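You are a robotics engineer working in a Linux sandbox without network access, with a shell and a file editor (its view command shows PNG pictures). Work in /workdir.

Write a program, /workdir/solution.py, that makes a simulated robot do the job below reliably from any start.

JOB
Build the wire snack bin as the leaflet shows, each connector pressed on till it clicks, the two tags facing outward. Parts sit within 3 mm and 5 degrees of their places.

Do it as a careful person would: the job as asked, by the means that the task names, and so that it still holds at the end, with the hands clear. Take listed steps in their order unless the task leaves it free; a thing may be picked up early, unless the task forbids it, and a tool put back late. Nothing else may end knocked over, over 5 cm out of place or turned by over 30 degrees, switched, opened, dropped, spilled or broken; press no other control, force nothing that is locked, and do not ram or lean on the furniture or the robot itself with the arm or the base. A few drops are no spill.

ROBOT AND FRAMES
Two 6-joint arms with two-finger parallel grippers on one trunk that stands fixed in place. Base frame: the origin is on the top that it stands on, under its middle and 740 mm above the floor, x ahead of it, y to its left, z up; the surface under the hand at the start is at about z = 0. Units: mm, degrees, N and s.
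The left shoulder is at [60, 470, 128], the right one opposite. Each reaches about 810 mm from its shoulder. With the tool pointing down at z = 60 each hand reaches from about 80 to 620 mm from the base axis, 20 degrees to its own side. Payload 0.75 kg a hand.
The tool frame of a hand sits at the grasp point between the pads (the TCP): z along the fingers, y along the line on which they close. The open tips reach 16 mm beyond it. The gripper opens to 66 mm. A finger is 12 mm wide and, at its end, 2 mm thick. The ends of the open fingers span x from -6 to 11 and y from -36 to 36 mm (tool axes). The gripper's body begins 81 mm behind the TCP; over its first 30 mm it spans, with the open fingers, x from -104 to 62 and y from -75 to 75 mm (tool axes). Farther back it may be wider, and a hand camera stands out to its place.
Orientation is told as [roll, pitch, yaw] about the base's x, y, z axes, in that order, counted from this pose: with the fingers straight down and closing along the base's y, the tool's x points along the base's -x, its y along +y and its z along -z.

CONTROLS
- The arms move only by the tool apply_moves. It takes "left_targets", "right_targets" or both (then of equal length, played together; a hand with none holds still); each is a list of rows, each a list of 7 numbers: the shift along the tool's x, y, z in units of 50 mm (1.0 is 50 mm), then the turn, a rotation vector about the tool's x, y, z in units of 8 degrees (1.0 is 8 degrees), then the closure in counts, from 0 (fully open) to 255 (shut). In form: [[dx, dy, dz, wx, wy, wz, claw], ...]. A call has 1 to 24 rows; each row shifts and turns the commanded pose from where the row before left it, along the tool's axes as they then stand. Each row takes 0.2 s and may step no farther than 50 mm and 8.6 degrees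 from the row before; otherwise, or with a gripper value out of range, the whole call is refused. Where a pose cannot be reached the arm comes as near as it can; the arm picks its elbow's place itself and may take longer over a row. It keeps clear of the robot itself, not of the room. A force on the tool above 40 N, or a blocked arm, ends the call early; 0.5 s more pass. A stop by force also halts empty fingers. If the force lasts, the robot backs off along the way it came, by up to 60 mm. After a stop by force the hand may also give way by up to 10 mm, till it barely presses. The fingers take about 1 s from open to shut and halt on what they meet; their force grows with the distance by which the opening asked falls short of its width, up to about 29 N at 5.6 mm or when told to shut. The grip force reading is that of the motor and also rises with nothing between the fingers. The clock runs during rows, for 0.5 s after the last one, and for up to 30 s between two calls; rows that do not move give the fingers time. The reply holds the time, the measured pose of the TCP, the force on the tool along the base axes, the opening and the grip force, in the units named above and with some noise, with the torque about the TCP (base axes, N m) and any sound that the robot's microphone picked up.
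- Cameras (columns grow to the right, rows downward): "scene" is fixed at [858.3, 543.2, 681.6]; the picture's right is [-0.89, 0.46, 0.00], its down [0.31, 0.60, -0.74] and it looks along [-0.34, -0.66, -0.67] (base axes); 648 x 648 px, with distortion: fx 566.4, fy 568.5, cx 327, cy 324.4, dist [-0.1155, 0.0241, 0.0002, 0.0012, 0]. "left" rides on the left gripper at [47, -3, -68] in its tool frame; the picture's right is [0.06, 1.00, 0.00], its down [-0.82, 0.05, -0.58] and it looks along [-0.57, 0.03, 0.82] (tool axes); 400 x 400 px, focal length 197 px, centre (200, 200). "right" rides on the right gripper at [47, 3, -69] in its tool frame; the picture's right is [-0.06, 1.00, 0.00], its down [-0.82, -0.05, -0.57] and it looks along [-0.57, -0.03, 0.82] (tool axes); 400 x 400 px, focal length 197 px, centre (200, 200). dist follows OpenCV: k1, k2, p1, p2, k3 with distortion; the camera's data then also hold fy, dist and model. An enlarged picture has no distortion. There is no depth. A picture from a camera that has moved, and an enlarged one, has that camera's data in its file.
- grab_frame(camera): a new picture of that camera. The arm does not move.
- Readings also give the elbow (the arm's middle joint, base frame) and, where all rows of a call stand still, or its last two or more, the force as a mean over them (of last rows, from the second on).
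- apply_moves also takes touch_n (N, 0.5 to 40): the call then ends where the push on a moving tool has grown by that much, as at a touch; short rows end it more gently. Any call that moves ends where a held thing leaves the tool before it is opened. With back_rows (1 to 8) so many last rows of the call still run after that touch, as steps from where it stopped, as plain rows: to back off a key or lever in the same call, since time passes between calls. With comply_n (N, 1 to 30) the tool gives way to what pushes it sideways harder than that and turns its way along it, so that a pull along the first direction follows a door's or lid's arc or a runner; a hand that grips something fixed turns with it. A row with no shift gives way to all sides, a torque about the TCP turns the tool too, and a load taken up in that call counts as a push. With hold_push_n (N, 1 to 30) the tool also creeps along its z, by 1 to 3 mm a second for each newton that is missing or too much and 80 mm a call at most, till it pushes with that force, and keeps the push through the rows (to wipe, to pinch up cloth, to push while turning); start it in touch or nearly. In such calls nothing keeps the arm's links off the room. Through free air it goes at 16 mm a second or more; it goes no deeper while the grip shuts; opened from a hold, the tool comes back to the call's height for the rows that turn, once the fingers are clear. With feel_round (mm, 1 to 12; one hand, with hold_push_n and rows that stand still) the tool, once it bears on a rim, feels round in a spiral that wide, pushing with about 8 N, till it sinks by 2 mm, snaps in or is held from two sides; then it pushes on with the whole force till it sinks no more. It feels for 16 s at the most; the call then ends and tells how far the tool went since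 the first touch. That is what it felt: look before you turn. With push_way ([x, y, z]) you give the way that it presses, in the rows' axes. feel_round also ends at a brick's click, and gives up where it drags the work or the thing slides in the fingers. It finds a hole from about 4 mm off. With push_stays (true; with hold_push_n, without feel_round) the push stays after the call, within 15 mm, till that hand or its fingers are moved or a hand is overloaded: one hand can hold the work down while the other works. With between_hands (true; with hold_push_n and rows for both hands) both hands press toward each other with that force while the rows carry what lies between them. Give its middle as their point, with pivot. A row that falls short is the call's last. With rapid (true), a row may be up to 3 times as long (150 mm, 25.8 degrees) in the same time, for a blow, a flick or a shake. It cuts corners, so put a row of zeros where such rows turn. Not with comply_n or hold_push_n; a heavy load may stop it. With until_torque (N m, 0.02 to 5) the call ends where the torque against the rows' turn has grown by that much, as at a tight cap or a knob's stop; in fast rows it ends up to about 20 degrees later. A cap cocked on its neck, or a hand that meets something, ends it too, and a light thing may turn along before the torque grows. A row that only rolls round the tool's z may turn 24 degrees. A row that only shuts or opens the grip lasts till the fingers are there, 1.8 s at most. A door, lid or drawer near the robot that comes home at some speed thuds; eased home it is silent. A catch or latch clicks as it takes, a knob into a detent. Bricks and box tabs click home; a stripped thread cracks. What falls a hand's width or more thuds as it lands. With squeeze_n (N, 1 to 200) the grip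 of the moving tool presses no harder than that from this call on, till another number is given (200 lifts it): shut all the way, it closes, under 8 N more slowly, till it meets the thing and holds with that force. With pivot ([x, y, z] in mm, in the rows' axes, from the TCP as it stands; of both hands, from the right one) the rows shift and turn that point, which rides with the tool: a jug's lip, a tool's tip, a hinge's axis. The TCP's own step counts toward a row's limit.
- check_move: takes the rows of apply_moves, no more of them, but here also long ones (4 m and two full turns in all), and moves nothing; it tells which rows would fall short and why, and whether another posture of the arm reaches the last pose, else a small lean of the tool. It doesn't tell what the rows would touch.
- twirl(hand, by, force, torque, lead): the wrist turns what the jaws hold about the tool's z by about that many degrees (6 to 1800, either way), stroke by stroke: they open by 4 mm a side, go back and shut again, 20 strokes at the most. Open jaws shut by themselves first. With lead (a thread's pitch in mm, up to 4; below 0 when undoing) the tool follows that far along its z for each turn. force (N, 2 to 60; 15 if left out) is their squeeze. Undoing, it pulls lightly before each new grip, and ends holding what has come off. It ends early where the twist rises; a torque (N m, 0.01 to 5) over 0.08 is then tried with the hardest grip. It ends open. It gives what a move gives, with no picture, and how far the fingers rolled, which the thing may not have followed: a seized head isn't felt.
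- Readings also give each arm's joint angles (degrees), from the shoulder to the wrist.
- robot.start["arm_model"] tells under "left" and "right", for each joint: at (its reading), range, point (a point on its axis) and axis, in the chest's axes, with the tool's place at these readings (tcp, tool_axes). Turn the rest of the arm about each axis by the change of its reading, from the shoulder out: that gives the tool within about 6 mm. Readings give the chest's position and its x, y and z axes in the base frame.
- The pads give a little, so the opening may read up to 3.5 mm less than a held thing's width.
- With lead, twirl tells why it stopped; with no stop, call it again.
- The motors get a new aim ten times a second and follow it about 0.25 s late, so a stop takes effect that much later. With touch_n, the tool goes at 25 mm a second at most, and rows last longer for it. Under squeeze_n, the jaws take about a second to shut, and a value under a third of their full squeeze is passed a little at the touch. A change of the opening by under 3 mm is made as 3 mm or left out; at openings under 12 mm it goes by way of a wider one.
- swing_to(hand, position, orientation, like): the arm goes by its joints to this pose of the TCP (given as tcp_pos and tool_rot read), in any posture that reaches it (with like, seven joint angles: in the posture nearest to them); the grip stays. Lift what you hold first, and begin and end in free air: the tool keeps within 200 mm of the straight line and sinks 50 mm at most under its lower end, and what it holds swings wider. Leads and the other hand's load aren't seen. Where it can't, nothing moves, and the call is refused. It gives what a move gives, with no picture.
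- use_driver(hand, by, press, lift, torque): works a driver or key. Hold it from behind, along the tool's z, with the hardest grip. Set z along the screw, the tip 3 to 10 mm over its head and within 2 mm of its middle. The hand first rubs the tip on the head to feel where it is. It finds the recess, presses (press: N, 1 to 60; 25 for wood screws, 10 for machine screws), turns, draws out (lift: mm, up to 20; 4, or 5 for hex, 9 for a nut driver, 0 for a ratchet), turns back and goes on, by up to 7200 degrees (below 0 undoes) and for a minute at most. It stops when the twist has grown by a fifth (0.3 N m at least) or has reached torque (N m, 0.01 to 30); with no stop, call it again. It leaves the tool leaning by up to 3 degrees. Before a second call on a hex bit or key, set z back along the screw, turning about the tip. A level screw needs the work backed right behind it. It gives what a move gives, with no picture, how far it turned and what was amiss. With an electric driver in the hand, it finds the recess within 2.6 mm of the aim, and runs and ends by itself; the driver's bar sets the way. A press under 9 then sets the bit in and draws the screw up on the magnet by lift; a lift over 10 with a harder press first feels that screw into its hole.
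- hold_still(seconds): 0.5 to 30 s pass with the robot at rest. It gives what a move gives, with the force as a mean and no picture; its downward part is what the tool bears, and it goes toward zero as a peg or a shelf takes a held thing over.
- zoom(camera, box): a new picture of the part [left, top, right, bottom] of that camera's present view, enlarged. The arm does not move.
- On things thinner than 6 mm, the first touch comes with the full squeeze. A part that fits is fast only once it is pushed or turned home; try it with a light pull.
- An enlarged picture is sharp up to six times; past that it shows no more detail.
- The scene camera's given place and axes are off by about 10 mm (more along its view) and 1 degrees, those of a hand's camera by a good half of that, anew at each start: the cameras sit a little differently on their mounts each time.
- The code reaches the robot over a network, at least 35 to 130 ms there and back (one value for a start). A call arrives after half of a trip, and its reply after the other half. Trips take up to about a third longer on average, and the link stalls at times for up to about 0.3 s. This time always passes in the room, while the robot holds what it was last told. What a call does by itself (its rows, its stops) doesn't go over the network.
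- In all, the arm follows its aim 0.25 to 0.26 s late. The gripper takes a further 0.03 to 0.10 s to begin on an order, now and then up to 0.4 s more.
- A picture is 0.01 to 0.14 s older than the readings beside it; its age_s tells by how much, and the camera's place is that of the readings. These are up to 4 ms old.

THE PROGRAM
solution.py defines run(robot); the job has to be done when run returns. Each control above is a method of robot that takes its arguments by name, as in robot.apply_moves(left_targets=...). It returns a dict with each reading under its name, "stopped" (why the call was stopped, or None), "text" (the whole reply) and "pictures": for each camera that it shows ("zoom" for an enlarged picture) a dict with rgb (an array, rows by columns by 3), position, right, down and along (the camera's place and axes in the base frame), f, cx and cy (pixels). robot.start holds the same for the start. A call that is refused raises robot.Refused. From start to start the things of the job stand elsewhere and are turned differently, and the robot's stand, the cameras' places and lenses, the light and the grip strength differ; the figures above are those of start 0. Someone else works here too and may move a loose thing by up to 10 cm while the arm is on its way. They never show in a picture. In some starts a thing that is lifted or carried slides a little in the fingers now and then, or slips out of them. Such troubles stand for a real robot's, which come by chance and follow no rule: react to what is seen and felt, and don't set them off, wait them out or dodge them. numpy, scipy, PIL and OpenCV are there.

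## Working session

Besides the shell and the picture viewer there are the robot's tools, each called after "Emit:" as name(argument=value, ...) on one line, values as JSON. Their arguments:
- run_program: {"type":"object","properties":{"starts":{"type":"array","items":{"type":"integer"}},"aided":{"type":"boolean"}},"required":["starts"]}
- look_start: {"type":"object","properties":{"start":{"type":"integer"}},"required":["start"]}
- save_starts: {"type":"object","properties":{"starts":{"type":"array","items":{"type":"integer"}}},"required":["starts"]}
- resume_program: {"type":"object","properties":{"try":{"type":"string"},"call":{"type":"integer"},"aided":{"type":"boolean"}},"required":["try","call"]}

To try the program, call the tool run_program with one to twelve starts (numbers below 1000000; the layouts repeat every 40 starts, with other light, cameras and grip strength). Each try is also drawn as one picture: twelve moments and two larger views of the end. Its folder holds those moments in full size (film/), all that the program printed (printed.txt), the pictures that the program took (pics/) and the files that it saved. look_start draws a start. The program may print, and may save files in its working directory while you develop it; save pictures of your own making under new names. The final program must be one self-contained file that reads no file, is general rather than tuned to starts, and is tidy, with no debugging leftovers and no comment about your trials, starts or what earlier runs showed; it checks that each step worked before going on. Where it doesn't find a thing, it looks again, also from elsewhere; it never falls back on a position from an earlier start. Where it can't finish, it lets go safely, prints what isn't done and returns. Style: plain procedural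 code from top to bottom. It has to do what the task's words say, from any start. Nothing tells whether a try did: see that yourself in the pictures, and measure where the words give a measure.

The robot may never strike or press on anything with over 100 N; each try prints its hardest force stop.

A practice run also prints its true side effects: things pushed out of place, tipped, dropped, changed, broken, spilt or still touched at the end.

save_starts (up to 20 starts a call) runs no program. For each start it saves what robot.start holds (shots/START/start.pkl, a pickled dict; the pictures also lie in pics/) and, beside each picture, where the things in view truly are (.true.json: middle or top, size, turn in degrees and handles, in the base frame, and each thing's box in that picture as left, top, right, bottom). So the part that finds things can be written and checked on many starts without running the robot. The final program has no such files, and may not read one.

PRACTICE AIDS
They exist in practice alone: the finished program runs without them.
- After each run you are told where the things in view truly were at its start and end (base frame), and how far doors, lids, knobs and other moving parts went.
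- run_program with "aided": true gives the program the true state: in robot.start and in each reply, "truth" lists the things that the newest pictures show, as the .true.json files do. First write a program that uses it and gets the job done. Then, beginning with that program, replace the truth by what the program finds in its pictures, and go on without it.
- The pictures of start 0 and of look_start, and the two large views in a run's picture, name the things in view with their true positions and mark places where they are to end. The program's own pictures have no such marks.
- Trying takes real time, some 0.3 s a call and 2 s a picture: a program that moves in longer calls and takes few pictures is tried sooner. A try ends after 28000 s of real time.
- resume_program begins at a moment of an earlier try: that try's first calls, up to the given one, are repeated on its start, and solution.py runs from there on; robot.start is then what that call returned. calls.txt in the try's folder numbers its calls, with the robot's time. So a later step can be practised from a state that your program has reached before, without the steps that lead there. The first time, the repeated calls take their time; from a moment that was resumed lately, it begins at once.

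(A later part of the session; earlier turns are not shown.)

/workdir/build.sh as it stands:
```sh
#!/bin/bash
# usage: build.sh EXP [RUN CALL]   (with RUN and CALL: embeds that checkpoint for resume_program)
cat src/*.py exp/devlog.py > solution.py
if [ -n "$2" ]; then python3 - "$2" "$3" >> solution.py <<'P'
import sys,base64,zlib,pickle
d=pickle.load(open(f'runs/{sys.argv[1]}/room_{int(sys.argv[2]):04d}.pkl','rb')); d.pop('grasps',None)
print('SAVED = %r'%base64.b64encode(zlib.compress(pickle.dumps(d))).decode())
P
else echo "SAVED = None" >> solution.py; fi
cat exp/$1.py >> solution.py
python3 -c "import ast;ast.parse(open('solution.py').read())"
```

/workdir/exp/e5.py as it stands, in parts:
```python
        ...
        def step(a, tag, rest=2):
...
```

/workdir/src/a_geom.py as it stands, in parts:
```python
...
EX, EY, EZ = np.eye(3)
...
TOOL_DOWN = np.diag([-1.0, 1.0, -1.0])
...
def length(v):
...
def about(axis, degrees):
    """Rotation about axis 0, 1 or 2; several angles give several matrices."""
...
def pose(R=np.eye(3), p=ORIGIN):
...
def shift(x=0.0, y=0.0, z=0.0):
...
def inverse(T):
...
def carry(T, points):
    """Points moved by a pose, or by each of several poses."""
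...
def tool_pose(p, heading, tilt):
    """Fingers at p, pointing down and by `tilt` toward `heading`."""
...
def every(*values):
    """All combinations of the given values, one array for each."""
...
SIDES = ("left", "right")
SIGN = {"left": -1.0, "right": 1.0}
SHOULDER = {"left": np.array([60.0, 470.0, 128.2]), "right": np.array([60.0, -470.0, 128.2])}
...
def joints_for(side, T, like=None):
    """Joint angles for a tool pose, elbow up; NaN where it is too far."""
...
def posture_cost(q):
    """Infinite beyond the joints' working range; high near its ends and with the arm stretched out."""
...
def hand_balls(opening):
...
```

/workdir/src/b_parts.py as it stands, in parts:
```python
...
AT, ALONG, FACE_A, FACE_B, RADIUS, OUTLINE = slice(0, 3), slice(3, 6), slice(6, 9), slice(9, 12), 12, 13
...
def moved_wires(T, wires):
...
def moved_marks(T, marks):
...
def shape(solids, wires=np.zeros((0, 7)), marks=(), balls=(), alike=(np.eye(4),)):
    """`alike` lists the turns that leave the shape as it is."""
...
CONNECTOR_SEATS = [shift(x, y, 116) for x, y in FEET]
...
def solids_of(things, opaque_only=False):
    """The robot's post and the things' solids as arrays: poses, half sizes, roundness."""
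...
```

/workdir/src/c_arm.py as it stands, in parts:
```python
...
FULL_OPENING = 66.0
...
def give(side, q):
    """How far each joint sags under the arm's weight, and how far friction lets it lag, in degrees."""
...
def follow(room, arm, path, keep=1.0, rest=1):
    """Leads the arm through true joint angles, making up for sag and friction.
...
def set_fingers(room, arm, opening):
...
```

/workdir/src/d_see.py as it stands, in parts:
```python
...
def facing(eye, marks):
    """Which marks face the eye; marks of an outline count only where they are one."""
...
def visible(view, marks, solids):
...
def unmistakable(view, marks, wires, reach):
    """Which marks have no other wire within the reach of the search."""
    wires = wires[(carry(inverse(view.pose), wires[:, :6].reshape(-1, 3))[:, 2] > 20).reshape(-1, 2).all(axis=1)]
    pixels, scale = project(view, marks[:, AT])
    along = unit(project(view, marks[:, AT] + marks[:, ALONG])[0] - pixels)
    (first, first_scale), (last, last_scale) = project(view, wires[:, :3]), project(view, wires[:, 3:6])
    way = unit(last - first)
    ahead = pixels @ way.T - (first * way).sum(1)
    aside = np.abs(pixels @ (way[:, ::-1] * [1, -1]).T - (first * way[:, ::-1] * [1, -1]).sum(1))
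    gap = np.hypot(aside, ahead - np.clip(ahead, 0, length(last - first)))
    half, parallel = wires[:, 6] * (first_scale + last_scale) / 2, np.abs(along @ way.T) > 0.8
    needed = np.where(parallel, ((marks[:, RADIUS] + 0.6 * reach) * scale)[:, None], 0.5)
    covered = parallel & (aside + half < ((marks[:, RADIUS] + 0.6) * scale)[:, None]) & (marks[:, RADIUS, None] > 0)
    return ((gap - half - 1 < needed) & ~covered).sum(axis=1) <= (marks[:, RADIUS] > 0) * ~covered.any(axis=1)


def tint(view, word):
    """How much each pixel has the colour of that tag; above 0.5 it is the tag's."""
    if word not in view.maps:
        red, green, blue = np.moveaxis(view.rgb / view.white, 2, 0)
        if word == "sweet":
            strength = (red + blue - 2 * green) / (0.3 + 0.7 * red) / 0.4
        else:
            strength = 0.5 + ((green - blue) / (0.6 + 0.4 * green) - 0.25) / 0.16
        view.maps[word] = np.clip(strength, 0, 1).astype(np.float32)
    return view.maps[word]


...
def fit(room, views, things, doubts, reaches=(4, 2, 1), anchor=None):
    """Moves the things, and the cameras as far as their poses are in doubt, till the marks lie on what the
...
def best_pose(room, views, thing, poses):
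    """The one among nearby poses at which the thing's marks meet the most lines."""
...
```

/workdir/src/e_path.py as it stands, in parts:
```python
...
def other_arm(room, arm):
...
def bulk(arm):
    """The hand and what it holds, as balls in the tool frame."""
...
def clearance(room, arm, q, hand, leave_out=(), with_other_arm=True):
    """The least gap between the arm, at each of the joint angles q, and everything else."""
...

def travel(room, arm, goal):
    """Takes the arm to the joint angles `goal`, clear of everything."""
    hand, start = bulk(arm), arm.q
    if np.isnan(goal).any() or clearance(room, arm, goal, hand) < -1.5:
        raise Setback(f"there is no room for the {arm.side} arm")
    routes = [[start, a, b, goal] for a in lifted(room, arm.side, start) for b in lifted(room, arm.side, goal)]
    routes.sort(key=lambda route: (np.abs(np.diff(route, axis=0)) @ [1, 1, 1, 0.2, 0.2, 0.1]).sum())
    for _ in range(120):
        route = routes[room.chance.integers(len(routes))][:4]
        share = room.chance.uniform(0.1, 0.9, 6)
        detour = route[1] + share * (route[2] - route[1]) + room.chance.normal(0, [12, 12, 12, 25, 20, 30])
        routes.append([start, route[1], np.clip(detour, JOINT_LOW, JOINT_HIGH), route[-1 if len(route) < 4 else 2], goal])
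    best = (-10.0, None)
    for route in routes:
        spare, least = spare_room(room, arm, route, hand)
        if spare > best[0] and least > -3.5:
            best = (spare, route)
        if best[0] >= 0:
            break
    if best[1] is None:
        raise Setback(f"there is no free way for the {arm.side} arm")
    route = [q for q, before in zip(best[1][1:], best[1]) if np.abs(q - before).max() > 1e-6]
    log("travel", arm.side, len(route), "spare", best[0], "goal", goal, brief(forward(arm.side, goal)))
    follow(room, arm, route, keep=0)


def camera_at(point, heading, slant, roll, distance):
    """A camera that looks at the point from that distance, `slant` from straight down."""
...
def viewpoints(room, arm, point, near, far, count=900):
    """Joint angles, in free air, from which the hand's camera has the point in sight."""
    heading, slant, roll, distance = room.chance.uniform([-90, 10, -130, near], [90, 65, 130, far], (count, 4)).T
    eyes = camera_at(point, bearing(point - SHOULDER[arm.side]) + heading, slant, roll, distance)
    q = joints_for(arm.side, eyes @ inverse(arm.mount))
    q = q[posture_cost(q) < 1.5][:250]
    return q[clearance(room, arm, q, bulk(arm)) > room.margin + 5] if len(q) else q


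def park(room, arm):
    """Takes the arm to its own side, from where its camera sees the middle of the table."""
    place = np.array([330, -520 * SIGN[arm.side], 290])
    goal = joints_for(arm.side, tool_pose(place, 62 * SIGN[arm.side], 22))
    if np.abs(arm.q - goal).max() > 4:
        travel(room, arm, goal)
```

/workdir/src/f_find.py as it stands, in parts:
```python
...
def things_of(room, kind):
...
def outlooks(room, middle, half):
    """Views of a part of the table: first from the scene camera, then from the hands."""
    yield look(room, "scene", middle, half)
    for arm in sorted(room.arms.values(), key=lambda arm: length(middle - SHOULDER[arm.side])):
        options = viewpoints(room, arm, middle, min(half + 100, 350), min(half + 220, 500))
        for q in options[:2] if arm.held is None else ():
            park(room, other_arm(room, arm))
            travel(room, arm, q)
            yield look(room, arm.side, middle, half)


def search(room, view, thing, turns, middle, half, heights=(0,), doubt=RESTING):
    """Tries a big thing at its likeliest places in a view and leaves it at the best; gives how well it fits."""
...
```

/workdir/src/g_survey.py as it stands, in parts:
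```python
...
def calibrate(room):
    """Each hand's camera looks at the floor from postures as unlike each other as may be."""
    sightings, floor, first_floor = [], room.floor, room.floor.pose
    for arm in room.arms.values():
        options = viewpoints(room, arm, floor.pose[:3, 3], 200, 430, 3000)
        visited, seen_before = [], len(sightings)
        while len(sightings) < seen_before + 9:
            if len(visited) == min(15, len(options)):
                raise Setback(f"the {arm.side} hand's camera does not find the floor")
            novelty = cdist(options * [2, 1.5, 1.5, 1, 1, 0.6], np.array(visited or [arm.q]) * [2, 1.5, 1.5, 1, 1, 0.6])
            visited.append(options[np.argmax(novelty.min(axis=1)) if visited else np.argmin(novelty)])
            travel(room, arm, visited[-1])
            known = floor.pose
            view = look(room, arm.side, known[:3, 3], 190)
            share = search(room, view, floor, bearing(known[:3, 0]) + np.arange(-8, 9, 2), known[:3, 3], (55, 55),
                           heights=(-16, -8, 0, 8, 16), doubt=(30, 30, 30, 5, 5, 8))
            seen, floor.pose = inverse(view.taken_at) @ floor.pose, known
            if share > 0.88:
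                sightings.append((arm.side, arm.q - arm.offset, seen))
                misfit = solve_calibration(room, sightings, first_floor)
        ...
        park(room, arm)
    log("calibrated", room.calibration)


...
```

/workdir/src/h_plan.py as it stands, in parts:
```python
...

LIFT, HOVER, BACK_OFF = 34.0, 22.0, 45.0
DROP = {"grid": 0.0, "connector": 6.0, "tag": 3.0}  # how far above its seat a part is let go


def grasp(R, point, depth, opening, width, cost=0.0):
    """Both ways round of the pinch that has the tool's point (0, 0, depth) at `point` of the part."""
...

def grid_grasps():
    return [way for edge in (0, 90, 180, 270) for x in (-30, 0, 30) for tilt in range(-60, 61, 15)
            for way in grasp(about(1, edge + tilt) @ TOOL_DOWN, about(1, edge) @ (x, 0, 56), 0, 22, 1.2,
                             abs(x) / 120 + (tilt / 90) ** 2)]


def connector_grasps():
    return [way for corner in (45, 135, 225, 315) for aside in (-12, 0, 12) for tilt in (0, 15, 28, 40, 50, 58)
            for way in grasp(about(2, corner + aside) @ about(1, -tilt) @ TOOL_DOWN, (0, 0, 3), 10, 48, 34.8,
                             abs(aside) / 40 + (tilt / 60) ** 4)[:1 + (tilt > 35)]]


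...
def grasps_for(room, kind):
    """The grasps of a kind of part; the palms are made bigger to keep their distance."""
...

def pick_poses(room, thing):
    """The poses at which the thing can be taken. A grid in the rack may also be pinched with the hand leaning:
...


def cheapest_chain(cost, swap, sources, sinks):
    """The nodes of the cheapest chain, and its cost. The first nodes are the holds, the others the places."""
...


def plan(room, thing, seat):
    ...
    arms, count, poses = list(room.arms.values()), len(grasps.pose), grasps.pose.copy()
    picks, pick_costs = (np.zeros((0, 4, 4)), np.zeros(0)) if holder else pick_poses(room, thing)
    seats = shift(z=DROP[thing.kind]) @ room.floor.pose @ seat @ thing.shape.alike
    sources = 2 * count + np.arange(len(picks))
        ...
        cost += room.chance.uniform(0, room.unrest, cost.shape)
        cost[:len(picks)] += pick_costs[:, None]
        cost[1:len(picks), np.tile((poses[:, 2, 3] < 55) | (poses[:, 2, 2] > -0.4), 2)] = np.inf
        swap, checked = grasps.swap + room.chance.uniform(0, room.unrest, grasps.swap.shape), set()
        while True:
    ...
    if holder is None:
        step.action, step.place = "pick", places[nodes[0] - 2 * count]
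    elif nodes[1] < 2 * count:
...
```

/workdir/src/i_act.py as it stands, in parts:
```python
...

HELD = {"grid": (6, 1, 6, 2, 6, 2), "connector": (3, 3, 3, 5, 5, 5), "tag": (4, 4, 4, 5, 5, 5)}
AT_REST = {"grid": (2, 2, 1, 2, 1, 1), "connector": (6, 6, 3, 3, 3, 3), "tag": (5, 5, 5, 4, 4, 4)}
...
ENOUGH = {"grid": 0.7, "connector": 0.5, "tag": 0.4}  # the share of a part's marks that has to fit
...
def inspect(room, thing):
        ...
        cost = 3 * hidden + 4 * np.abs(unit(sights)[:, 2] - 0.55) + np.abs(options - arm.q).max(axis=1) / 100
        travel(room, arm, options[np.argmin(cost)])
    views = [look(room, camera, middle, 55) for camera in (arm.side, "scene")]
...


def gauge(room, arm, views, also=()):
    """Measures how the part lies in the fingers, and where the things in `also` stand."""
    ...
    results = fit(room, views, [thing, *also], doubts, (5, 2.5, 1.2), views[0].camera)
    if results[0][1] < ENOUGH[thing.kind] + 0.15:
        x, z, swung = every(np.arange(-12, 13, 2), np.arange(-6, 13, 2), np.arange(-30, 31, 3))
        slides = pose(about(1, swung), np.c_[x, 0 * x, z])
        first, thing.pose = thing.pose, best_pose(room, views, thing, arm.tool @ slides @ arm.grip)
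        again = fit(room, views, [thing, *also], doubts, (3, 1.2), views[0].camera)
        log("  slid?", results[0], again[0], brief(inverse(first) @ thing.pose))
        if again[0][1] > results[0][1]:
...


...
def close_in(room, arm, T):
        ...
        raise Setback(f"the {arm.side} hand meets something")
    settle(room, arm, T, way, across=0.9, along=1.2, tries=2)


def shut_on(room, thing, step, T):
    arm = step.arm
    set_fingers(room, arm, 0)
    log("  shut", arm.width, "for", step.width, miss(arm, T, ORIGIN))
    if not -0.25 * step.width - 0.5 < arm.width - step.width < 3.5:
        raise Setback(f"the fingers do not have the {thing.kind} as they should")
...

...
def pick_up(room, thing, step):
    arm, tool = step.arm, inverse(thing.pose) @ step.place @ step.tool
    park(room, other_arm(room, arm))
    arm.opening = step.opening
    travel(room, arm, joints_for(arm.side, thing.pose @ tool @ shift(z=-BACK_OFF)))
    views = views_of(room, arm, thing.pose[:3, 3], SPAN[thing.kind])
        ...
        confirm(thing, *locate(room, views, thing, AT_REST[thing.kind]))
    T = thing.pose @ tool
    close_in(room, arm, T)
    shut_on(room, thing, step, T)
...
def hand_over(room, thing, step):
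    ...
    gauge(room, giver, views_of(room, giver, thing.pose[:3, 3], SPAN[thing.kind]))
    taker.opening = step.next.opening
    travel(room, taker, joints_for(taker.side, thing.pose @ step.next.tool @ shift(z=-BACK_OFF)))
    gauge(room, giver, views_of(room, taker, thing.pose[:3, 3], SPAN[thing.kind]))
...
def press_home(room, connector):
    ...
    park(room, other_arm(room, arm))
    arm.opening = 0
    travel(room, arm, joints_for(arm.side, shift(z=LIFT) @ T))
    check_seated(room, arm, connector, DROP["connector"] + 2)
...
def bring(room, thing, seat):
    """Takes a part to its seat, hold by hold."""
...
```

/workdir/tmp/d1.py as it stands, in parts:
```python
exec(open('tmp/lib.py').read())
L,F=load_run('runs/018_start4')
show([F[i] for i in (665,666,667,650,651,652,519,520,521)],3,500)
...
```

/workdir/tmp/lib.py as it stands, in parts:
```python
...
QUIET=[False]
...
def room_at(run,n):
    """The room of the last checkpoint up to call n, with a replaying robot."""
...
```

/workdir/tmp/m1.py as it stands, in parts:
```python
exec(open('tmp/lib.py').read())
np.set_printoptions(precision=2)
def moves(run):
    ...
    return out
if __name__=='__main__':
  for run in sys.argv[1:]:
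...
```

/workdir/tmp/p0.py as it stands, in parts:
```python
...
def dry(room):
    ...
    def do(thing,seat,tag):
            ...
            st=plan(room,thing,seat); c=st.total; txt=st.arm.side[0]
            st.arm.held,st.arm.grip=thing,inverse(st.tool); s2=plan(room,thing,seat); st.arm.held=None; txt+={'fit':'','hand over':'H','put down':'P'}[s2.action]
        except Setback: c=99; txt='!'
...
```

```bash
cd /workdir && cat > tmp/m2.py <<'E'
exec(open('tmp/m1.py').read().split("if __name__")[0])
run,s,a,b=sys.argv[1],sys.argv[2],int(sys.argv[3]),int(sys.argv[4])
f=lambda v:' '.join('%5.2f'%x for x in v)
for m in moves(run)[s]:
    if a<=m.i<=b: print(m.i,m.rows,'dAim',f(m.aims[-1]-m.aims[0]),'| dq',f(m.q-m.q0),'| aim-q+sag',f(m.aims[-1]-m.q+give(s,m.q)[0]))
print('lag',give(s,m.q)[1])
E
python3 tmp/m2.py 018_start15 right 62 77; python3 tmp/m2.py 018_start7 right 110 160
```

```text
63 21 dAim 42.30 56.06 -46.65  6.60 -24.17 176.22 | dq 42.13 55.78 -46.02  6.83 -24.46 175.63 | aim-q+sag  0.05  1.61 -1.38  0.19  0.33  0.68
67 3 dAim  0.50  2.16  0.65  0.84 -2.31 -0.67 | dq  0.34  2.37  0.14  0.58 -1.95 -0.06 | aim-q+sag  0.20  1.42 -0.87  0.45 -0.02  0.06
68 2 dAim  0.55  0.55 -0.15  0.28 -1.15 -0.38 | dq  0.51  0.81 -0.67  0.48 -1.01 -0.28 | aim-q+sag  0.25  1.16 -0.35  0.25 -0.16 -0.03
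69 2 dAim  0.05 -1.77  0.77 -0.20 -0.13 -0.10 | dq  0.05 -0.15  0.35 -0.09 -0.13 -0.33 | aim-q+sag  0.25 -0.46  0.07  0.15 -0.16  0.20
70 2 dAim  0.00 -0.40  0.30 -0.10 -0.00  0.24 | dq  0.00 -0.35  0.41 -0.01 -0.01  0.05 | aim-q+sag  0.26 -0.52 -0.04  0.06 -0.16  0.38
71 2 dAim  0.22  1.91 -0.50 -0.08 -0.43  0.19 | dq  0.23 -0.06  0.11 -0.00 -0.78  0.35 | aim-q+sag  0.24  1.45 -0.65 -0.02  0.20  0.22
72 2 dAim  0.04  0.81 -0.30 -0.07  0.49 -0.22 | dq -0.03  0.98 -0.40 -0.07  0.72  0.01 | aim-q+sag  0.30  1.30 -0.55 -0.02 -0.03 -0.01
73 2 dAim  0.39  0.51 -0.08  0.07 -1.30 -0.15 | dq  0.33  0.51 -0.23 -0.00 -1.14 -0.30 | aim-q+sag  0.36  1.30 -0.40  0.05 -0.19  0.14
74 2 dAim  0.24  0.40  0.31  0.08 -0.29  0.23 | dq  0.51  0.29  0.30 -0.06 -0.58  0.29 | aim-q+sag  0.09  1.42 -0.38  0.19  0.10  0.08
75 2 dAim -0.49  0.11 -0.40  0.09  0.52 -0.20 | dq -0.27  0.26 -0.07 -0.09  0.38  0.02 | aim-q+sag -0.13  1.27 -0.71  0.37  0.24 -0.14
76 2 dAim  0.03 -1.55 -0.13  0.18 -0.19 -0.15 | dq -0.05  0.08 -0.74  0.07  0.30 -0.04 | aim-q+sag -0.04 -0.35 -0.11  0.48 -0.25 -0.25
77 4 dAim  0.00  0.00  0.00  0.00  0.00  0.00 | dq -0.04 -0.17  0.47  0.18 -0.45  0.13 | aim-q+sag -0.01 -0.18 -0.58  0.30  0.21 -0.38
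lag [0.15 1.   0.27 0.1  0.15 0.12]
111 24 dAim -42.02 -25.85 -24.03 112.52 45.32 -180.68 | dq -42.00 -27.31 -24.29 112.76 46.25 -181.38 | aim-q+sag  0.15  0.60  0.12  0.29 -0.52 -0.09
112 7 dAim -0.00 28.50 -8.23  0.00 -0.00 -0.00 | dq  0.18 27.97 -6.89  0.14 -0.75 -0.21 | aim-q+sag -0.03  1.54 -1.22  0.14  0.22  0.11
116 3 dAim  1.41  1.53  1.46  0.27 -3.17 -0.17 | dq  1.09  2.14  0.11  0.07 -2.32 -0.10 | aim-q+sag  0.28  0.96  0.13  0.35 -0.62  0.04
117 2 dAim  0.47 -1.59  1.34  0.27 -1.60 -0.19 | dq  0.45  0.02  0.86  0.39 -1.83 -0.14 | aim-q+sag  0.30 -0.66  0.62  0.22 -0.39 -0.00
118 2 dAim  0.00 -0.40  0.49 -0.18  0.46 -0.05 | dq -0.00 -0.10  0.31  0.01  0.20 -0.20 | aim-q+sag  0.30 -0.96  0.80  0.04 -0.13  0.15
119 2 dAim  0.30  1.74  0.49 -0.08 -0.88  0.14 | dq  0.07  0.21  0.07 -0.04 -0.16  0.08 | aim-q+sag  0.53  0.58  1.22  0.00 -0.85  0.21
120 2 dAim  0.35  0.54  0.54 -0.02 -0.82 -0.14 | dq  0.44  0.22  1.12 -0.01 -1.18 -0.12 | aim-q+sag  0.44  0.89  0.64 -0.01 -0.49  0.19
121 2 dAim  0.40  0.62 -0.59  0.22 -0.65 -0.07 | dq  0.70  0.57 -0.05 -0.14 -0.56  0.17 | aim-q+sag  0.14  0.94  0.10  0.36 -0.58 -0.06
122 2 dAim -0.57 -0.00 -0.14  0.22 -0.09 -0.20 | dq -0.46  0.39 -0.53  0.18  0.05  0.05 | aim-q+sag  0.03  0.56  0.49  0.40 -0.72 -0.31
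123 2 dAim  0.20 -1.56  0.80  0.04 -0.14 -0.25 | dq -0.02 -0.33  1.11  0.33 -0.62 -0.62 | aim-q+sag  0.25 -0.67  0.18  0.11 -0.24  0.07
124 4 dAim  0.00  0.00  0.00  0.00  0.00  0.00 | dq  0.00 -0.12  0.17  0.05 -0.30 -0.13 | aim-q+sag  0.25 -0.54  0.01  0.06  0.05  0.19
125 2 dAim  0.00 -0.73 -1.87 -0.29  1.76  1.16 | dq  0.01 -0.59 -1.54 -0.53  1.74  1.24 | aim-q+sag  0.23 -0.69 -0.33  0.31  0.07  0.11
126 2 dAim -0.05 -0.19 -2.06 -0.04  1.98  0.95 | dq -0.02 -0.16 -2.07  0.05  2.01  0.69 | aim-q+sag  0.20 -0.72 -0.33  0.22  0.03  0.37
127 2 dAim  0.01 -0.14 -1.48 -0.27  1.38  1.07 | dq -0.01  0.01 -1.83 -0.20  1.49  1.20 | aim-q+sag  0.22 -0.87  0.02  0.15 -0.08  0.25
128 22 dAim 33.52 -9.81 18.32 -48.94 -20.65 115.64 | dq 33.85 -11.50 18.53 -48.42 -20.52 115.94 | aim-q+sag -0.11  0.69 -0.19 -0.38 -0.22 -0.05
132 3 dAim  2.63  6.88 -10.36 -0.60  4.45  1.40 | dq  2.52  6.80 -10.10 -0.80  3.93  1.39 | aim-q+sag -0.00  0.86 -0.45 -0.17  0.30 -0.04
133 2 dAim -0.41  0.18  0.97  0.29 -0.34  0.14 | dq -0.23  0.14  0.11  0.25  0.07  0.03 | aim-q+sag -0.19  0.91  0.40 -0.13 -0.10  0.07
134 2 dAim  0.14  0.04  0.45 -0.14 -0.18  0.11 | dq -0.08  0.07  0.50  0.13 -0.03 -0.07 | aim-q+sag  0.03  0.88  0.36 -0.39 -0.26  0.25
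135 2 dAim  0.12 -0.71 -0.32 -0.23 -0.15  0.18 | dq -0.01  0.00  0.00 -0.20  0.03 -0.01 | aim-q+sag  0.15  0.16  0.04 -0.43 -0.44  0.45
136 2 dAim  0.13 -0.48 -0.14 -0.03 -0.18  0.19 | dq -0.02 -0.06  0.09  0.00 -0.73  0.24 | aim-q+sag  0.30 -0.25 -0.19 -0.46  0.10  0.40
137 2 dAim  0.14  0.46 -0.13 -0.03  0.77 -0.17 | dq  0.15  0.02 -0.04 -0.19  0.45  0.14 | aim-q+sag  0.29  0.19 -0.28 -0.30  0.41  0.09
141 2 dAim -0.68 -1.49  1.91  1.26 -2.04 -1.63 | dq -0.20 -0.54  1.31  0.81 -1.16 -1.02 | aim-q+sag -0.18 -0.77  0.33  0.15 -0.46 -0.52
142 2 dAim -0.25 -0.29  0.07  0.41 -0.58 -0.61 | dq -0.41 -0.23  0.14  0.72 -0.41 -1.01 | aim-q+sag -0.02 -0.84  0.26 -0.17 -0.63 -0.12
143 2 dAim  0.27  1.41 -0.42 -0.46 -0.17  0.58 | dq  0.04 -0.01  0.01 -0.52 -0.84  0.59 | aim-q+sag  0.20  0.58 -0.17 -0.11  0.05 -0.14
144 2 dAim  0.12  0.35 -0.11  0.32  0.90 -0.33 | dq -0.03 -0.05  0.08  0.14  0.29 -0.43 | aim-q+sag  0.35  0.98 -0.36  0.06  0.65 -0.04
145 2 dAim  0.15  0.22 -0.16  0.06  0.38  0.23 | dq  0.26  0.02 -0.01  0.31  0.52  0.21 | aim-q+sag  0.24  1.18 -0.51 -0.19  0.51 -0.02
146 2 dAim -0.25  0.19 -0.15 -0.25 -0.37  0.02 | dq  0.02  0.34 -0.23 -0.04  0.18  0.08 | aim-q+sag -0.03  1.04 -0.43 -0.39 -0.04 -0.07
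147 2 dAim -0.13 -1.46  0.42 -0.20 -0.32 -0.18 | dq -0.16 -0.05  0.06 -0.17 -0.13 -0.07 | aim-q+sag -0.00 -0.38 -0.07 -0.42 -0.22 -0.18
148 2 dAim  0.15  0.62  0.58 -0.15 -0.76  0.37 | dq  0.04  0.03  0.64 -0.28 -1.03  0.20 | aim-q+sag  0.12  0.21 -0.13 -0.28  0.05 -0.00
149 2 dAim -0.00  0.82  0.29  0.07 -0.20  0.24 | dq -0.02 -0.07  0.34  0.00 -0.15 -0.05 | aim-q+sag  0.14  1.10 -0.19 -0.22 -0.01  0.29
150 2 dAim  0.06  0.27  0.16 -0.04 -0.27  0.38 | dq  0.00  0.04  0.28 -0.08 -0.42  0.19 | aim-q+sag  0.20  1.33 -0.30 -0.18  0.15  0.48
151 2 dAim  0.04  0.23  0.13  0.01 -0.22  0.29 | dq -0.00  0.45 -0.05  0.17  0.08  0.39 | aim-q+sag  0.24  1.12 -0.12 -0.34 -0.15  0.38
152 2 dAim  0.03 -1.08  0.68 -0.35 -0.89  0.27 | dq  0.18 -0.00  0.57 -0.67 -0.78  0.69 | aim-q+sag  0.09  0.04 -0.00 -0.01 -0.25 -0.04
153 2 dAim -0.25  0.59  0.37  0.43 -0.44 -0.52 | dq -0.13 -0.02  0.71  0.41 -0.91 -0.45 | aim-q+sag -0.03  0.64 -0.34  0.01  0.22 -0.11
154 2 dAim -0.03  0.72  0.13 -0.28 -0.11  0.41 | dq -0.02  0.36 -0.02 -0.06  0.09  0.10 | aim-q+sag -0.04  1.00 -0.18 -0.20  0.01  0.19
155 2 dAim  0.04 -1.01  0.18  0.20 -0.01 -0.19 | dq -0.01  0.05 -0.06  0.01  0.01 -0.02 | aim-q+sag  0.01 -0.05  0.06 -0.01 -0.01  0.02
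159 2 dAim -0.01  0.05 -0.06  0.01  0.01 -0.02 | dq -0.03 -0.07  0.13  0.09 -0.13 -0.06 | aim-q+sag  0.03  0.07 -0.13 -0.09  0.13  0.06
160 4 dAim  0.00  0.00  0.00  0.00  0.00  0.00 | dq  0.01 -0.03  0.25 -0.04 -0.21  0.08 | aim-q+sag  0.02  0.10 -0.38 -0.05  0.34 -0.01
lag [0.15 0.91 0.27 0.1  0.15 0.12]
```

```bash
cd /workdir && cat > tmp/d2.py <<'E'
exec(open('tmp/lib.py').read())
def rerun(run,n,action,hook=None):
    room=room_at(run,n)
    try: action(room)
    except (EOFError,Setback) as e: print('END',repr(e))
    return room
KEEP=[]
_views_of=views_of
def views_of(*a):
    KEEP.append(_views_of(*a)); return KEEP[-1]
if __name__=='__main__':
    def act(room):
        c = min((t for t in things_of(room, 'connector') if t.base is None), key=lambda t: length(t.pose[:3, 3] - SHOULDER['left']))
        bring(room,c,CONNECTOR_SEATS[2])
    QUIET[0]=True; room=rerun('018_start4',650,act); V=KEEP[-1]; c=room.arms['left'].held
    m=moved_marks(c.pose,c.shape.marks); solids=solids_of(room.things,True); v=V[0]
    wires=np.vstack([moved_wires(t.pose,t.shape.wires) for t in room.things])
    sh=visible(v,m,solids); print(facing(v.pose[:3,3],m).sum(),sh.sum(),unmistakable(v,m[sh],wires,1.2).sum())
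E
python3 tmp/d2.py
```

```text
END Setback('the connector is not where it should be')
65 60 6
```

```bash
cd /workdir && python3 - <<'E'
s=open('src/d_see.py').read()
old=s[s.index("    gap = np.hypot(aside, ahead"):s.index("def tint(")]
new='''    share = np.clip(ahead / np.maximum(length(last - first), 1e-6), 0, 1)
    wire_scale = first_scale + share * (last_scale - first_scale)
    half, parallel, is_wire = wires[:, 6] * wire_scale, np.abs(along @ way.T) > 0.8, marks[:, RADIUS, None] > 0
    gap = np.hypot(aside, ahead - share * length(last - first)) - half - 1
    near = gap < np.where(parallel, ((marks[:, RADIUS] + 0.6 * reach) * scale)[:, None], 0.5)
    harmless = np.where(is_wire, parallel & (aside + half < ((marks[:, RADIUS] + 0.6) * scale)[:, None]),
                        wire_scale < 0.97 * scale[:, None])
    return ~(near & ~harmless).any(axis=1)


'''
s=s.replace(old,new)
s=s.replace('''"""Which marks have no other wire within the reach of the search."""''','''"""Which marks have no other wire within the reach of the search, except hidden behind their own."""''')
open('src/d_see.py','w').write(s)

s=open('src/e_path.py').read()
s=s.replace('''def travel(room, arm, goal):
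    """Takes the arm to the joint angles `goal`, clear of everything."""
    hand, start = bulk(arm), arm.q
''','''def travel(room, arm, goal, opening=0.0):
    """Takes the arm to the joint angles `goal`, clear of everything; it arrives with the fingers that far open."""
    arm.opening = min(arm.opening, opening)
    hand, start = bulk(arm), arm.q
''')
s=s.replace('''    follow(room, arm, route, keep=0)
''','''    follow(room, arm, route, keep=0)
    if arm.opening < opening:
        set_fingers(room, arm, opening)
''')
s=s.replace('''    goal = joints_for(arm.side, tool_pose(place, 62 * SIGN[arm.side], 22))
    if np.abs(arm.q - goal).max() > 4:
        travel(room, arm, goal)''','''    goal = joints_for(arm.side, tool_pose(place, 68 * SIGN[arm.side], 40))
    if np.abs(arm.q - goal).max() > 4:
        travel(room, arm, goal, FULL_OPENING)''')
s=s.replace("np.array([330, -520 * SIGN[arm.side], 290])","np.array([350, -500 * SIGN[arm.side], 290])")
open('src/e_path.py','w').write(s)
s=open('src/f_find.py').read()
s=s.replace("            travel(room, arm, q)\n","            travel(room, arm, q, FULL_OPENING)\n")
s=s.replace("travel(room, arm, q, FULL","travel(room, arm, q, FULL")
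open('src/f_find.py','w').write(s)
s=open('src/e_path.py').read()
s=s.replace("return q[clearance(room, arm, q, bulk(arm)) > room.margin + 5]","return q[clearance(room, arm, q, hand_balls(FULL_OPENING)) > room.margin + 5]")
open('src/e_path.py','w').write(s)
s=open('src/g_survey.py').read()
s=s.replace("travel(room, arm, visited[-1])","travel(room, arm, visited[-1], FULL_OPENING)")
open('src/g_survey.py','w').write(s)

s=open('src/h_plan.py').read()
old=s[s.index("def grid_grasps"):s.index("def connector_grasps")]
new='''def grid_grasps():
    """Pinches of a frame wire. A hand that leans out of the grid's plane puts a fingertip through a cell."""
    stances = [(x, tilt, 0) for x in (-30, 0, 30) for tilt in range(-60, 61, 15)]
    stances += [(tilt / 17, tilt, lean) for tilt in (-24, 0, 24) for lean in (-28, -15, 15, 28)]
    return [way for edge in (0, 90, 180, 270) for x, tilt, lean in stances
            for way in grasp(about(1, edge) @ about(0, lean) @ about(1, tilt) @ TOOL_DOWN, about(1, edge) @ (x, 0, 56),
                             PAD, 22, 2.9, abs(x) / 120 + (tilt / 90) ** 2 + abs(lean) * (30 + abs(tilt)) / 1000)]


'''
s=s.replace(old,new)
s=s.replace('''LIFT, HOVER, BACK_OFF = 34.0, 22.0, 45.0
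''','''LIFT, HOVER, BACK_OFF = 34.0, 22.0, 45.0
PAD = 6.5  # from the TCP to the middle of the pads
''')
s=s[:s.index("def pick_poses")]+s[s.index("def cheapest_chain"):]
s=s.replace('''    picks, pick_costs = (np.zeros((0, 4, 4)), np.zeros(0)) if holder else pick_poses(room, thing)
''','''    picks = np.zeros((0, 4, 4)) if holder else thing.pose[None]
''')
s=s.replace('''        cost[:len(picks)] += pick_costs[:, None]
        cost[1:len(picks), np.tile((poses[:, 2, 3] < 55) | (poses[:, 2, 2] > -0.4), 2)] = np.inf
''','')
s=s.replace('''step.action, step.place = "pick", places[nodes[0] - 2 * count]''','''step.action = "pick"''')
open('src/h_plan.py','w').write(s)

s=open('src/i_act.py').read()
s=s.replace('''    arm, tool = step.arm, inverse(thing.pose) @ step.place @ step.tool
    park(room, other_arm(room, arm))
    arm.opening = step.opening
    travel(room, arm, joints_for(arm.side, thing.pose @ tool @ shift(z=-BACK_OFF)))''','''    arm = step.arm
    park(room, other_arm(room, arm))
    travel(room, arm, joints_for(arm.side, thing.pose @ step.tool @ shift(z=-BACK_OFF)), step.opening)''')
s=s.replace("    T = thing.pose @ tool\n","    T = thing.pose @ step.tool\n")
s=s.replace('''    taker.opening = step.next.opening
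    travel(room, taker, joints_for(taker.side, thing.pose @ step.next.tool @ shift(z=-BACK_OFF)))''','''    travel(room, taker, joints_for(taker.side, thing.pose @ step.next.tool @ shift(z=-BACK_OFF)), step.next.opening)''')
s=s.replace("    arm.opening = 0\n    travel(","    travel(")
s=s.replace("travel(room, arm, options[np.argmin(cost)])","travel(room, arm, options[np.argmin(cost)], FULL_OPENING)")
s=s.replace('"connector": (3, 3, 3, 5, 5, 5)','"connector": (2, 2, 2, 0.7, 0.7, 0.05)')
s=s.replace("across=0.9, along=1.2, tries=2)","across=1.0, along=1.5, tries=4)")
s=s.replace("if not -0.25 * step.width - 0.5 < arm.width - step.width < 3.5:","if not -2.5 < arm.width - step.width < 2.5:")
old=s[s.index("    if results[0][1] < ENOUGH[thing.kind] + 0.15:"):s.index("        again = fit(")]
new='''    if results[0][1] < ENOUGH[thing.kind] + 0.15:
        first, thing.pose = thing.pose, arm.tool @ arm.grip
        for _ in range(2):
            for slides in ways_to_slide(arm):
                thing.pose = best_pose(room, views, thing, slides @ thing.pose)
'''
s=s.replace(old,new)
s=s.replace('''def gauge(''','''def ways_to_slide(arm):
    """How a held part may have moved: between the pads, and a grid also round the wire that they pinch."""
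    pads = arm.tool @ shift(z=PAD)
    x, z, swung = every(np.arange(-12, 13, 2), np.arange(-8, 9, 2), np.arange(-30, 31, 2.5))
    ways = [pose(about(1, swung), np.c_[x, 0 * x, z])]
    if arm.held.kind == "grid":
        wire = arm.grip[:3, 2 * np.argmin(np.abs(carry(inverse(arm.grip), PAD * EZ)[::2]))]
        ways.append(pose(Rotation.from_rotvec(np.outer(np.arange(-25, 25, 0.5), wire), degrees=True).as_matrix()))
    return [pads @ way @ inverse(pads) for way in ways]


def gauge(''')
open('src/i_act.py','w').write(s)
E
cat > tmp/k5.py <<'E'
exec(open('tmp/lib.py').read())
for side in SIDES:
    q=joints_for(side,tool_pose(np.array([350,-500*SIGN[side],290]),68*SIGN[side],40)); print(q,posture_cost(q))
room=SimpleNamespace(grasps={})
for k in ('grid','connector','tag'):
    t0=time.time(); g=grasps_for(room,k); print(k,len(g.pose),np.isfinite(g.swap).mean(),time.time()-t0)
E
python3 tmp/k5.py; sed -i 's/st.arm.held,st.arm.grip=thing,inverse(st.tool)/txt+="~"*int(thing.kind=="grid" and abs(st.tool[1,2])>.1); st.arm.held,st.arm.grip=thing,inverse(st.tool)/' tmp/p0.py
(OMP_NUM_THREADS=1 nohup python3 tmp/p1.py 0 1 2 3 4 5 6 7 8 9 > tmp/p1a.txt 2>&1 &) ; (OMP_NUM_THREADS=1 nohup python3 tmp/p1.py 10 11 12 13 14 15 16 17 18 19 > tmp/p1b.txt 2>&1 &); ./build.sh e11
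```

```text
[-31.6 -14.3 102.5  39.7  97.5 -96.3] 0.2612257792689602
[-31.6 -14.3 102.5  39.7  97.5 -96.3] 0.2612257792689602
grid 304 0.6735630193905817 1.8459148406982422
connector 108 0.0 0.004698514938354492
tag 118 0.18356794024705544 0.2974388599395752
```

Emit:
run_program(starts=[4,15,7,11], aided=true)

```text
start 4: the program ran to its end; ended at 356 s after 249 calls; force stops 0; side effects: none; picture: runs/019_start4/film.png
truly, at the start (base frame, mm): wire bin floor middle [440.0, 185.0, 10.0], turned -2.0 degrees; wire grid middle [590.0, -91.0, 67.0], turned 107.0 degrees; wire grid middle [554.0, -102.0, 67.0], turned 107.0 degrees; wire grid middle [519.0, -112.0, 67.0], turned 107.0 degrees; wire grid middle [484.0, -123.0, 67.0], turned 107.0 degrees; wire grid middle [448.0, -133.0, 67.0], turned 107.0 degrees; wire grid middle [413.0, -144.0, 67.0], turned 107.0 degrees; wire grid middle [377.0, -155.0, 67.0], turned 107.0 degrees; sweet tag middle [375.0, 455.0, 36.0], turned 90.0 degrees; salty tag middle [375.0, 365.0, 36.0], turned 90.0 degrees; slotted connector middle [599.0, 339.0, 19.0], turned 11.0 degrees; slotted connector middle [612.0, 419.0, 17.0], turned 35.0 degrees; slotted connector middle [538.0, 361.0, 19.0], turned -97.0 degrees; slotted connector middle [505.0, 450.0, 19.0], turned 165.0 degrees; slotted connector middle [436.0, 342.0, 19.0], turned 169.0 degrees; slotted connector middle [435.0, 450.0, 19.0], turned -145.0 degrees
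truly, at the end (base frame, mm): wire bin floor middle [440.0, 185.0, 10.0], turned -3.0 degrees; wire grid middle [500.0, 120.0, 63.0], turned -83.0 degrees; wire grid middle [374.0, 126.0, 63.0], turned -82.0 degrees; wire grid middle [440.0, 186.0, 63.0], turned -4.0 degrees; wire grid middle [553.0, -27.0, 29.0], turned 131.0 degrees; wire grid middle [448.0, -133.0, 67.0], turned 107.0 degrees; wire grid middle [413.0, -144.0, 67.0], turned 107.0 degrees; wire grid middle [377.0, -155.0, 67.0], turned 107.0 degrees; sweet tag middle [375.0, 455.0, 36.0], turned 90.0 degrees; salty tag middle [375.0, 365.0, 36.0], turned 90.0 degrees; slotted connector middle [599.0, 339.0, 19.0], turned 11.0 degrees; slotted connector middle [612.0, 419.0, 17.0], turned 35.0 degrees; slotted connector middle [538.0, 361.0, 19.0], turned -97.0 degrees; slotted connector middle [505.0, 450.0, 19.0], turned 165.0 degrees; slotted connector middle [436.0, 342.0, 19.0], turned 169.0 degrees; slotted connector middle [435.0, 450.0, 19.0], turned -145.0 degrees

start 15: the program ran to its end; ended at 731 s after 574 calls; force stops 1, the hardest at 43 N; side effects: none; picture: runs/019_start15/film.png
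truly, at the start (base frame, mm): wire bin floor middle [448.0, 116.0, 10.0], turned -167.0 degrees; wire grid middle [606.0, -196.0, 67.0], turned 97.0 degrees; wire grid middle [569.0, -200.0, 67.0], turned 97.0 degrees; wire grid middle [533.0, -205.0, 67.0], turned 97.0 degrees; wire grid middle [496.0, -209.0, 67.0], turned 97.0 degrees; wire grid middle [459.0, -213.0, 67.0], turned 97.0 degrees; wire grid middle [422.0, -218.0, 67.0], turned 97.0 degrees; wire grid middle [386.0, -222.0, 67.0], turned 97.0 degrees; sweet tag middle [375.0, 405.0, 36.0], turned 90.0 degrees; salty tag middle [375.0, 315.0, 36.0], turned 90.0 degrees; slotted connector middle [512.0, 461.0, 16.0], turned -65.0 degrees; slotted connector middle [602.0, 348.0, 19.0], turned 161.0 degrees; slotted connector middle [517.0, 335.0, 19.0], turned -12.0 degrees; slotted connector middle [505.0, 400.0, 19.0], turned 165.0 degrees; slotted connector middle [456.0, 342.0, 19.0], turned -18.0 degrees; slotted connector middle [437.0, 425.0, 19.0], turned -171.0 degrees
truly, at the end (base frame, mm): wire bin floor middle [447.0, 116.0, 10.0], turned -167.0 degrees; wire grid middle [521.0, 71.0, 63.0], turned 13.0 degrees; wire grid middle [400.0, 42.0, 63.0], turned -96.0 degrees; wire grid middle [447.0, 116.0, 63.0], turned 83.0 degrees; wire grid middle [571.0, 145.0, 63.0], turned 103.0 degrees; wire grid middle [325.0, 88.0, 63.0], turned -97.0 degrees; wire grid middle [494.0, 195.0, 64.0], turned -104.0 degrees; wire grid middle [372.0, 163.0, 63.0], turned 83.0 degrees; sweet tag middle [375.0, 405.0, 36.0], turned 90.0 degrees; salty tag middle [375.0, 315.0, 36.0], turned 90.0 degrees; slotted connector middle [512.0, 461.0, 16.0], turned -65.0 degrees; slotted connector middle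 [602.0, 348.0, 19.0], turned 161.0 degrees; slotted connector middle [517.0, 335.0, 19.0], turned -12.0 degrees; slotted connector middle [505.0, 400.0, 19.0], turned 165.0 degrees; slotted connector middle [456.0, 342.0, 19.0], turned -18.0 degrees; slotted connector middle [557.0, 212.0, 115.0], turned -167.0 degrees

start 7: the program ran to its end; ended at 457 s after 349 calls; force stops 0; side effects: wire grid4 is still touched; picture: runs/019_start7/film.png
truly, at the start (base frame, mm): wire bin floor middle [478.0, 51.0, 10.0], turned -162.0 degrees; wire grid middle [589.0, -199.0, 67.0], turned 89.0 degrees; wire grid middle [552.0, -198.0, 67.0], turned 89.0 degrees; wire grid middle [515.0, -197.0, 67.0], turned 89.0 degrees; wire grid middle [478.0, -197.0, 67.0], turned 89.0 degrees; wire grid middle [441.0, -196.0, 67.0], turned 89.0 degrees; wire grid middle [404.0, -196.0, 67.0], turned 89.0 degrees; wire grid middle [367.0, -195.0, 67.0], turned 89.0 degrees; sweet tag middle [375.0, 355.0, 36.0], turned 90.0 degrees; salty tag middle [420.0, 418.0, 6.0], turned 6.0 degrees; slotted connector middle [585.0, 231.0, 19.0], turned -86.0 degrees; slotted connector middle [352.0, 237.0, 19.0], turned 134.0 degrees; slotted connector middle [504.0, 232.0, 19.0], turned 107.0 degrees; slotted connector middle [502.0, 329.0, 19.0], turned 79.0 degrees; slotted connector middle [424.0, 274.0, 19.0], turned 20.0 degrees; slotted connector middle [435.0, 350.0, 19.0], turned -145.0 degrees
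truly, at the end (base frame, mm): wire bin floor middle [478.0, 51.0, 10.0], turned -162.0 degrees; wire grid middle [556.0, 11.0, 63.0], turned 18.0 degrees; wire grid middle [437.0, -27.0, 63.0], turned 118.0 degrees; wire grid middle [478.0, 52.0, 63.0], turned -72.0 degrees; wire grid middle [595.0, 88.0, 85.0], turned 108.0 degrees; wire grid middle [441.0, -196.0, 67.0], turned 89.0 degrees; wire grid middle [404.0, -196.0, 67.0], turned 89.0 degrees; wire grid middle [367.0, -195.0, 67.0], turned 89.0 degrees; sweet tag middle [375.0, 355.0, 36.0], turned 90.0 degrees; salty tag middle [420.0, 418.0, 6.0], turned 6.0 degrees; slotted connector middle [585.0, 231.0, 19.0], turned -86.0 degrees; slotted connector middle [352.0, 237.0, 19.0], turned 134.0 degrees; slotted connector middle [504.0, 232.0, 19.0], turned 107.0 degrees; slotted connector middle [502.0, 329.0, 19.0], turned 79.0 degrees; slotted connector middle [424.0, 274.0, 19.0], turned 20.0 degrees; slotted connector middle [435.0, 350.0, 19.0], turned -145.0 degrees

start 11: the program ran to its end; ended at 189 s after 82 calls; force stops 0; side effects: wire grid1 is still touched; picture: runs/019_start11/film.png
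truly, at the start (base frame, mm): wire bin floor middle [469.0, 41.0, 10.0], turned -17.0 degrees; wire grid middle [590.0, -186.0, 67.0], turned 106.0 degrees; wire grid middle [555.0, -196.0, 67.0], turned 106.0 degrees; wire grid middle [519.0, -207.0, 67.0], turned 106.0 degrees; wire grid middle [483.0, -217.0, 67.0], turned 106.0 degrees; wire grid middle [448.0, -227.0, 67.0], turned 106.0 degrees; wire grid middle [412.0, -237.0, 67.0], turned 106.0 degrees; wire grid middle [377.0, -247.0, 67.0], turned 106.0 degrees; sweet tag middle [375.0, 355.0, 36.0], turned 90.0 degrees; salty tag middle [358.0, 210.0, 11.0], turned -46.0 degrees; slotted connector middle [529.0, 209.0, 16.0], turned 91.0 degrees; slotted connector middle [614.0, 385.0, 16.0], turned 107.0 degrees; slotted connector middle [505.0, 270.0, 19.0], turned 140.0 degrees; slotted connector middle [506.0, 366.0, 19.0], turned -157.0 degrees; slotted connector middle [441.0, 283.0, 19.0], turned -137.0 degrees; slotted connector middle [419.0, 354.0, 19.0], turned -129.0 degrees
truly, at the end (base frame, mm): wire bin floor middle [469.0, 41.0, 10.0], turned -17.0 degrees; wire grid middle [499.0, -45.0, 114.0], turned 163.0 degrees; wire grid middle [555.0, -198.0, 67.0], turned 106.0 degrees; wire grid middle [519.0, -207.0, 67.0], turned 106.0 degrees; wire grid middle [483.0, -217.0, 67.0], turned 106.0 degrees; wire grid middle [448.0, -227.0, 67.0], turned 106.0 degrees; wire grid middle [412.0, -237.0, 67.0], turned 106.0 degrees; wire grid middle [376.0, -247.0, 67.0], turned 106.0 degrees; sweet tag middle [375.0, 355.0, 36.0], turned 90.0 degrees; salty tag middle [358.0, 210.0, 11.0], turned -46.0 degrees; slotted connector middle [529.0, 209.0, 16.0], turned 91.0 degrees; slotted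 connector middle [614.0, 385.0, 16.0], turned 107.0 degrees; slotted connector middle [505.0, 270.0, 19.0], turned 140.0 degrees; slotted connector middle [506.0, 366.0, 19.0], turned -157.0 degrees; slotted connector middle [441.0, 283.0, 19.0], turned -137.0 degrees; slotted connector middle [419.0, 354.0, 19.0], turned -129.0 degrees
```

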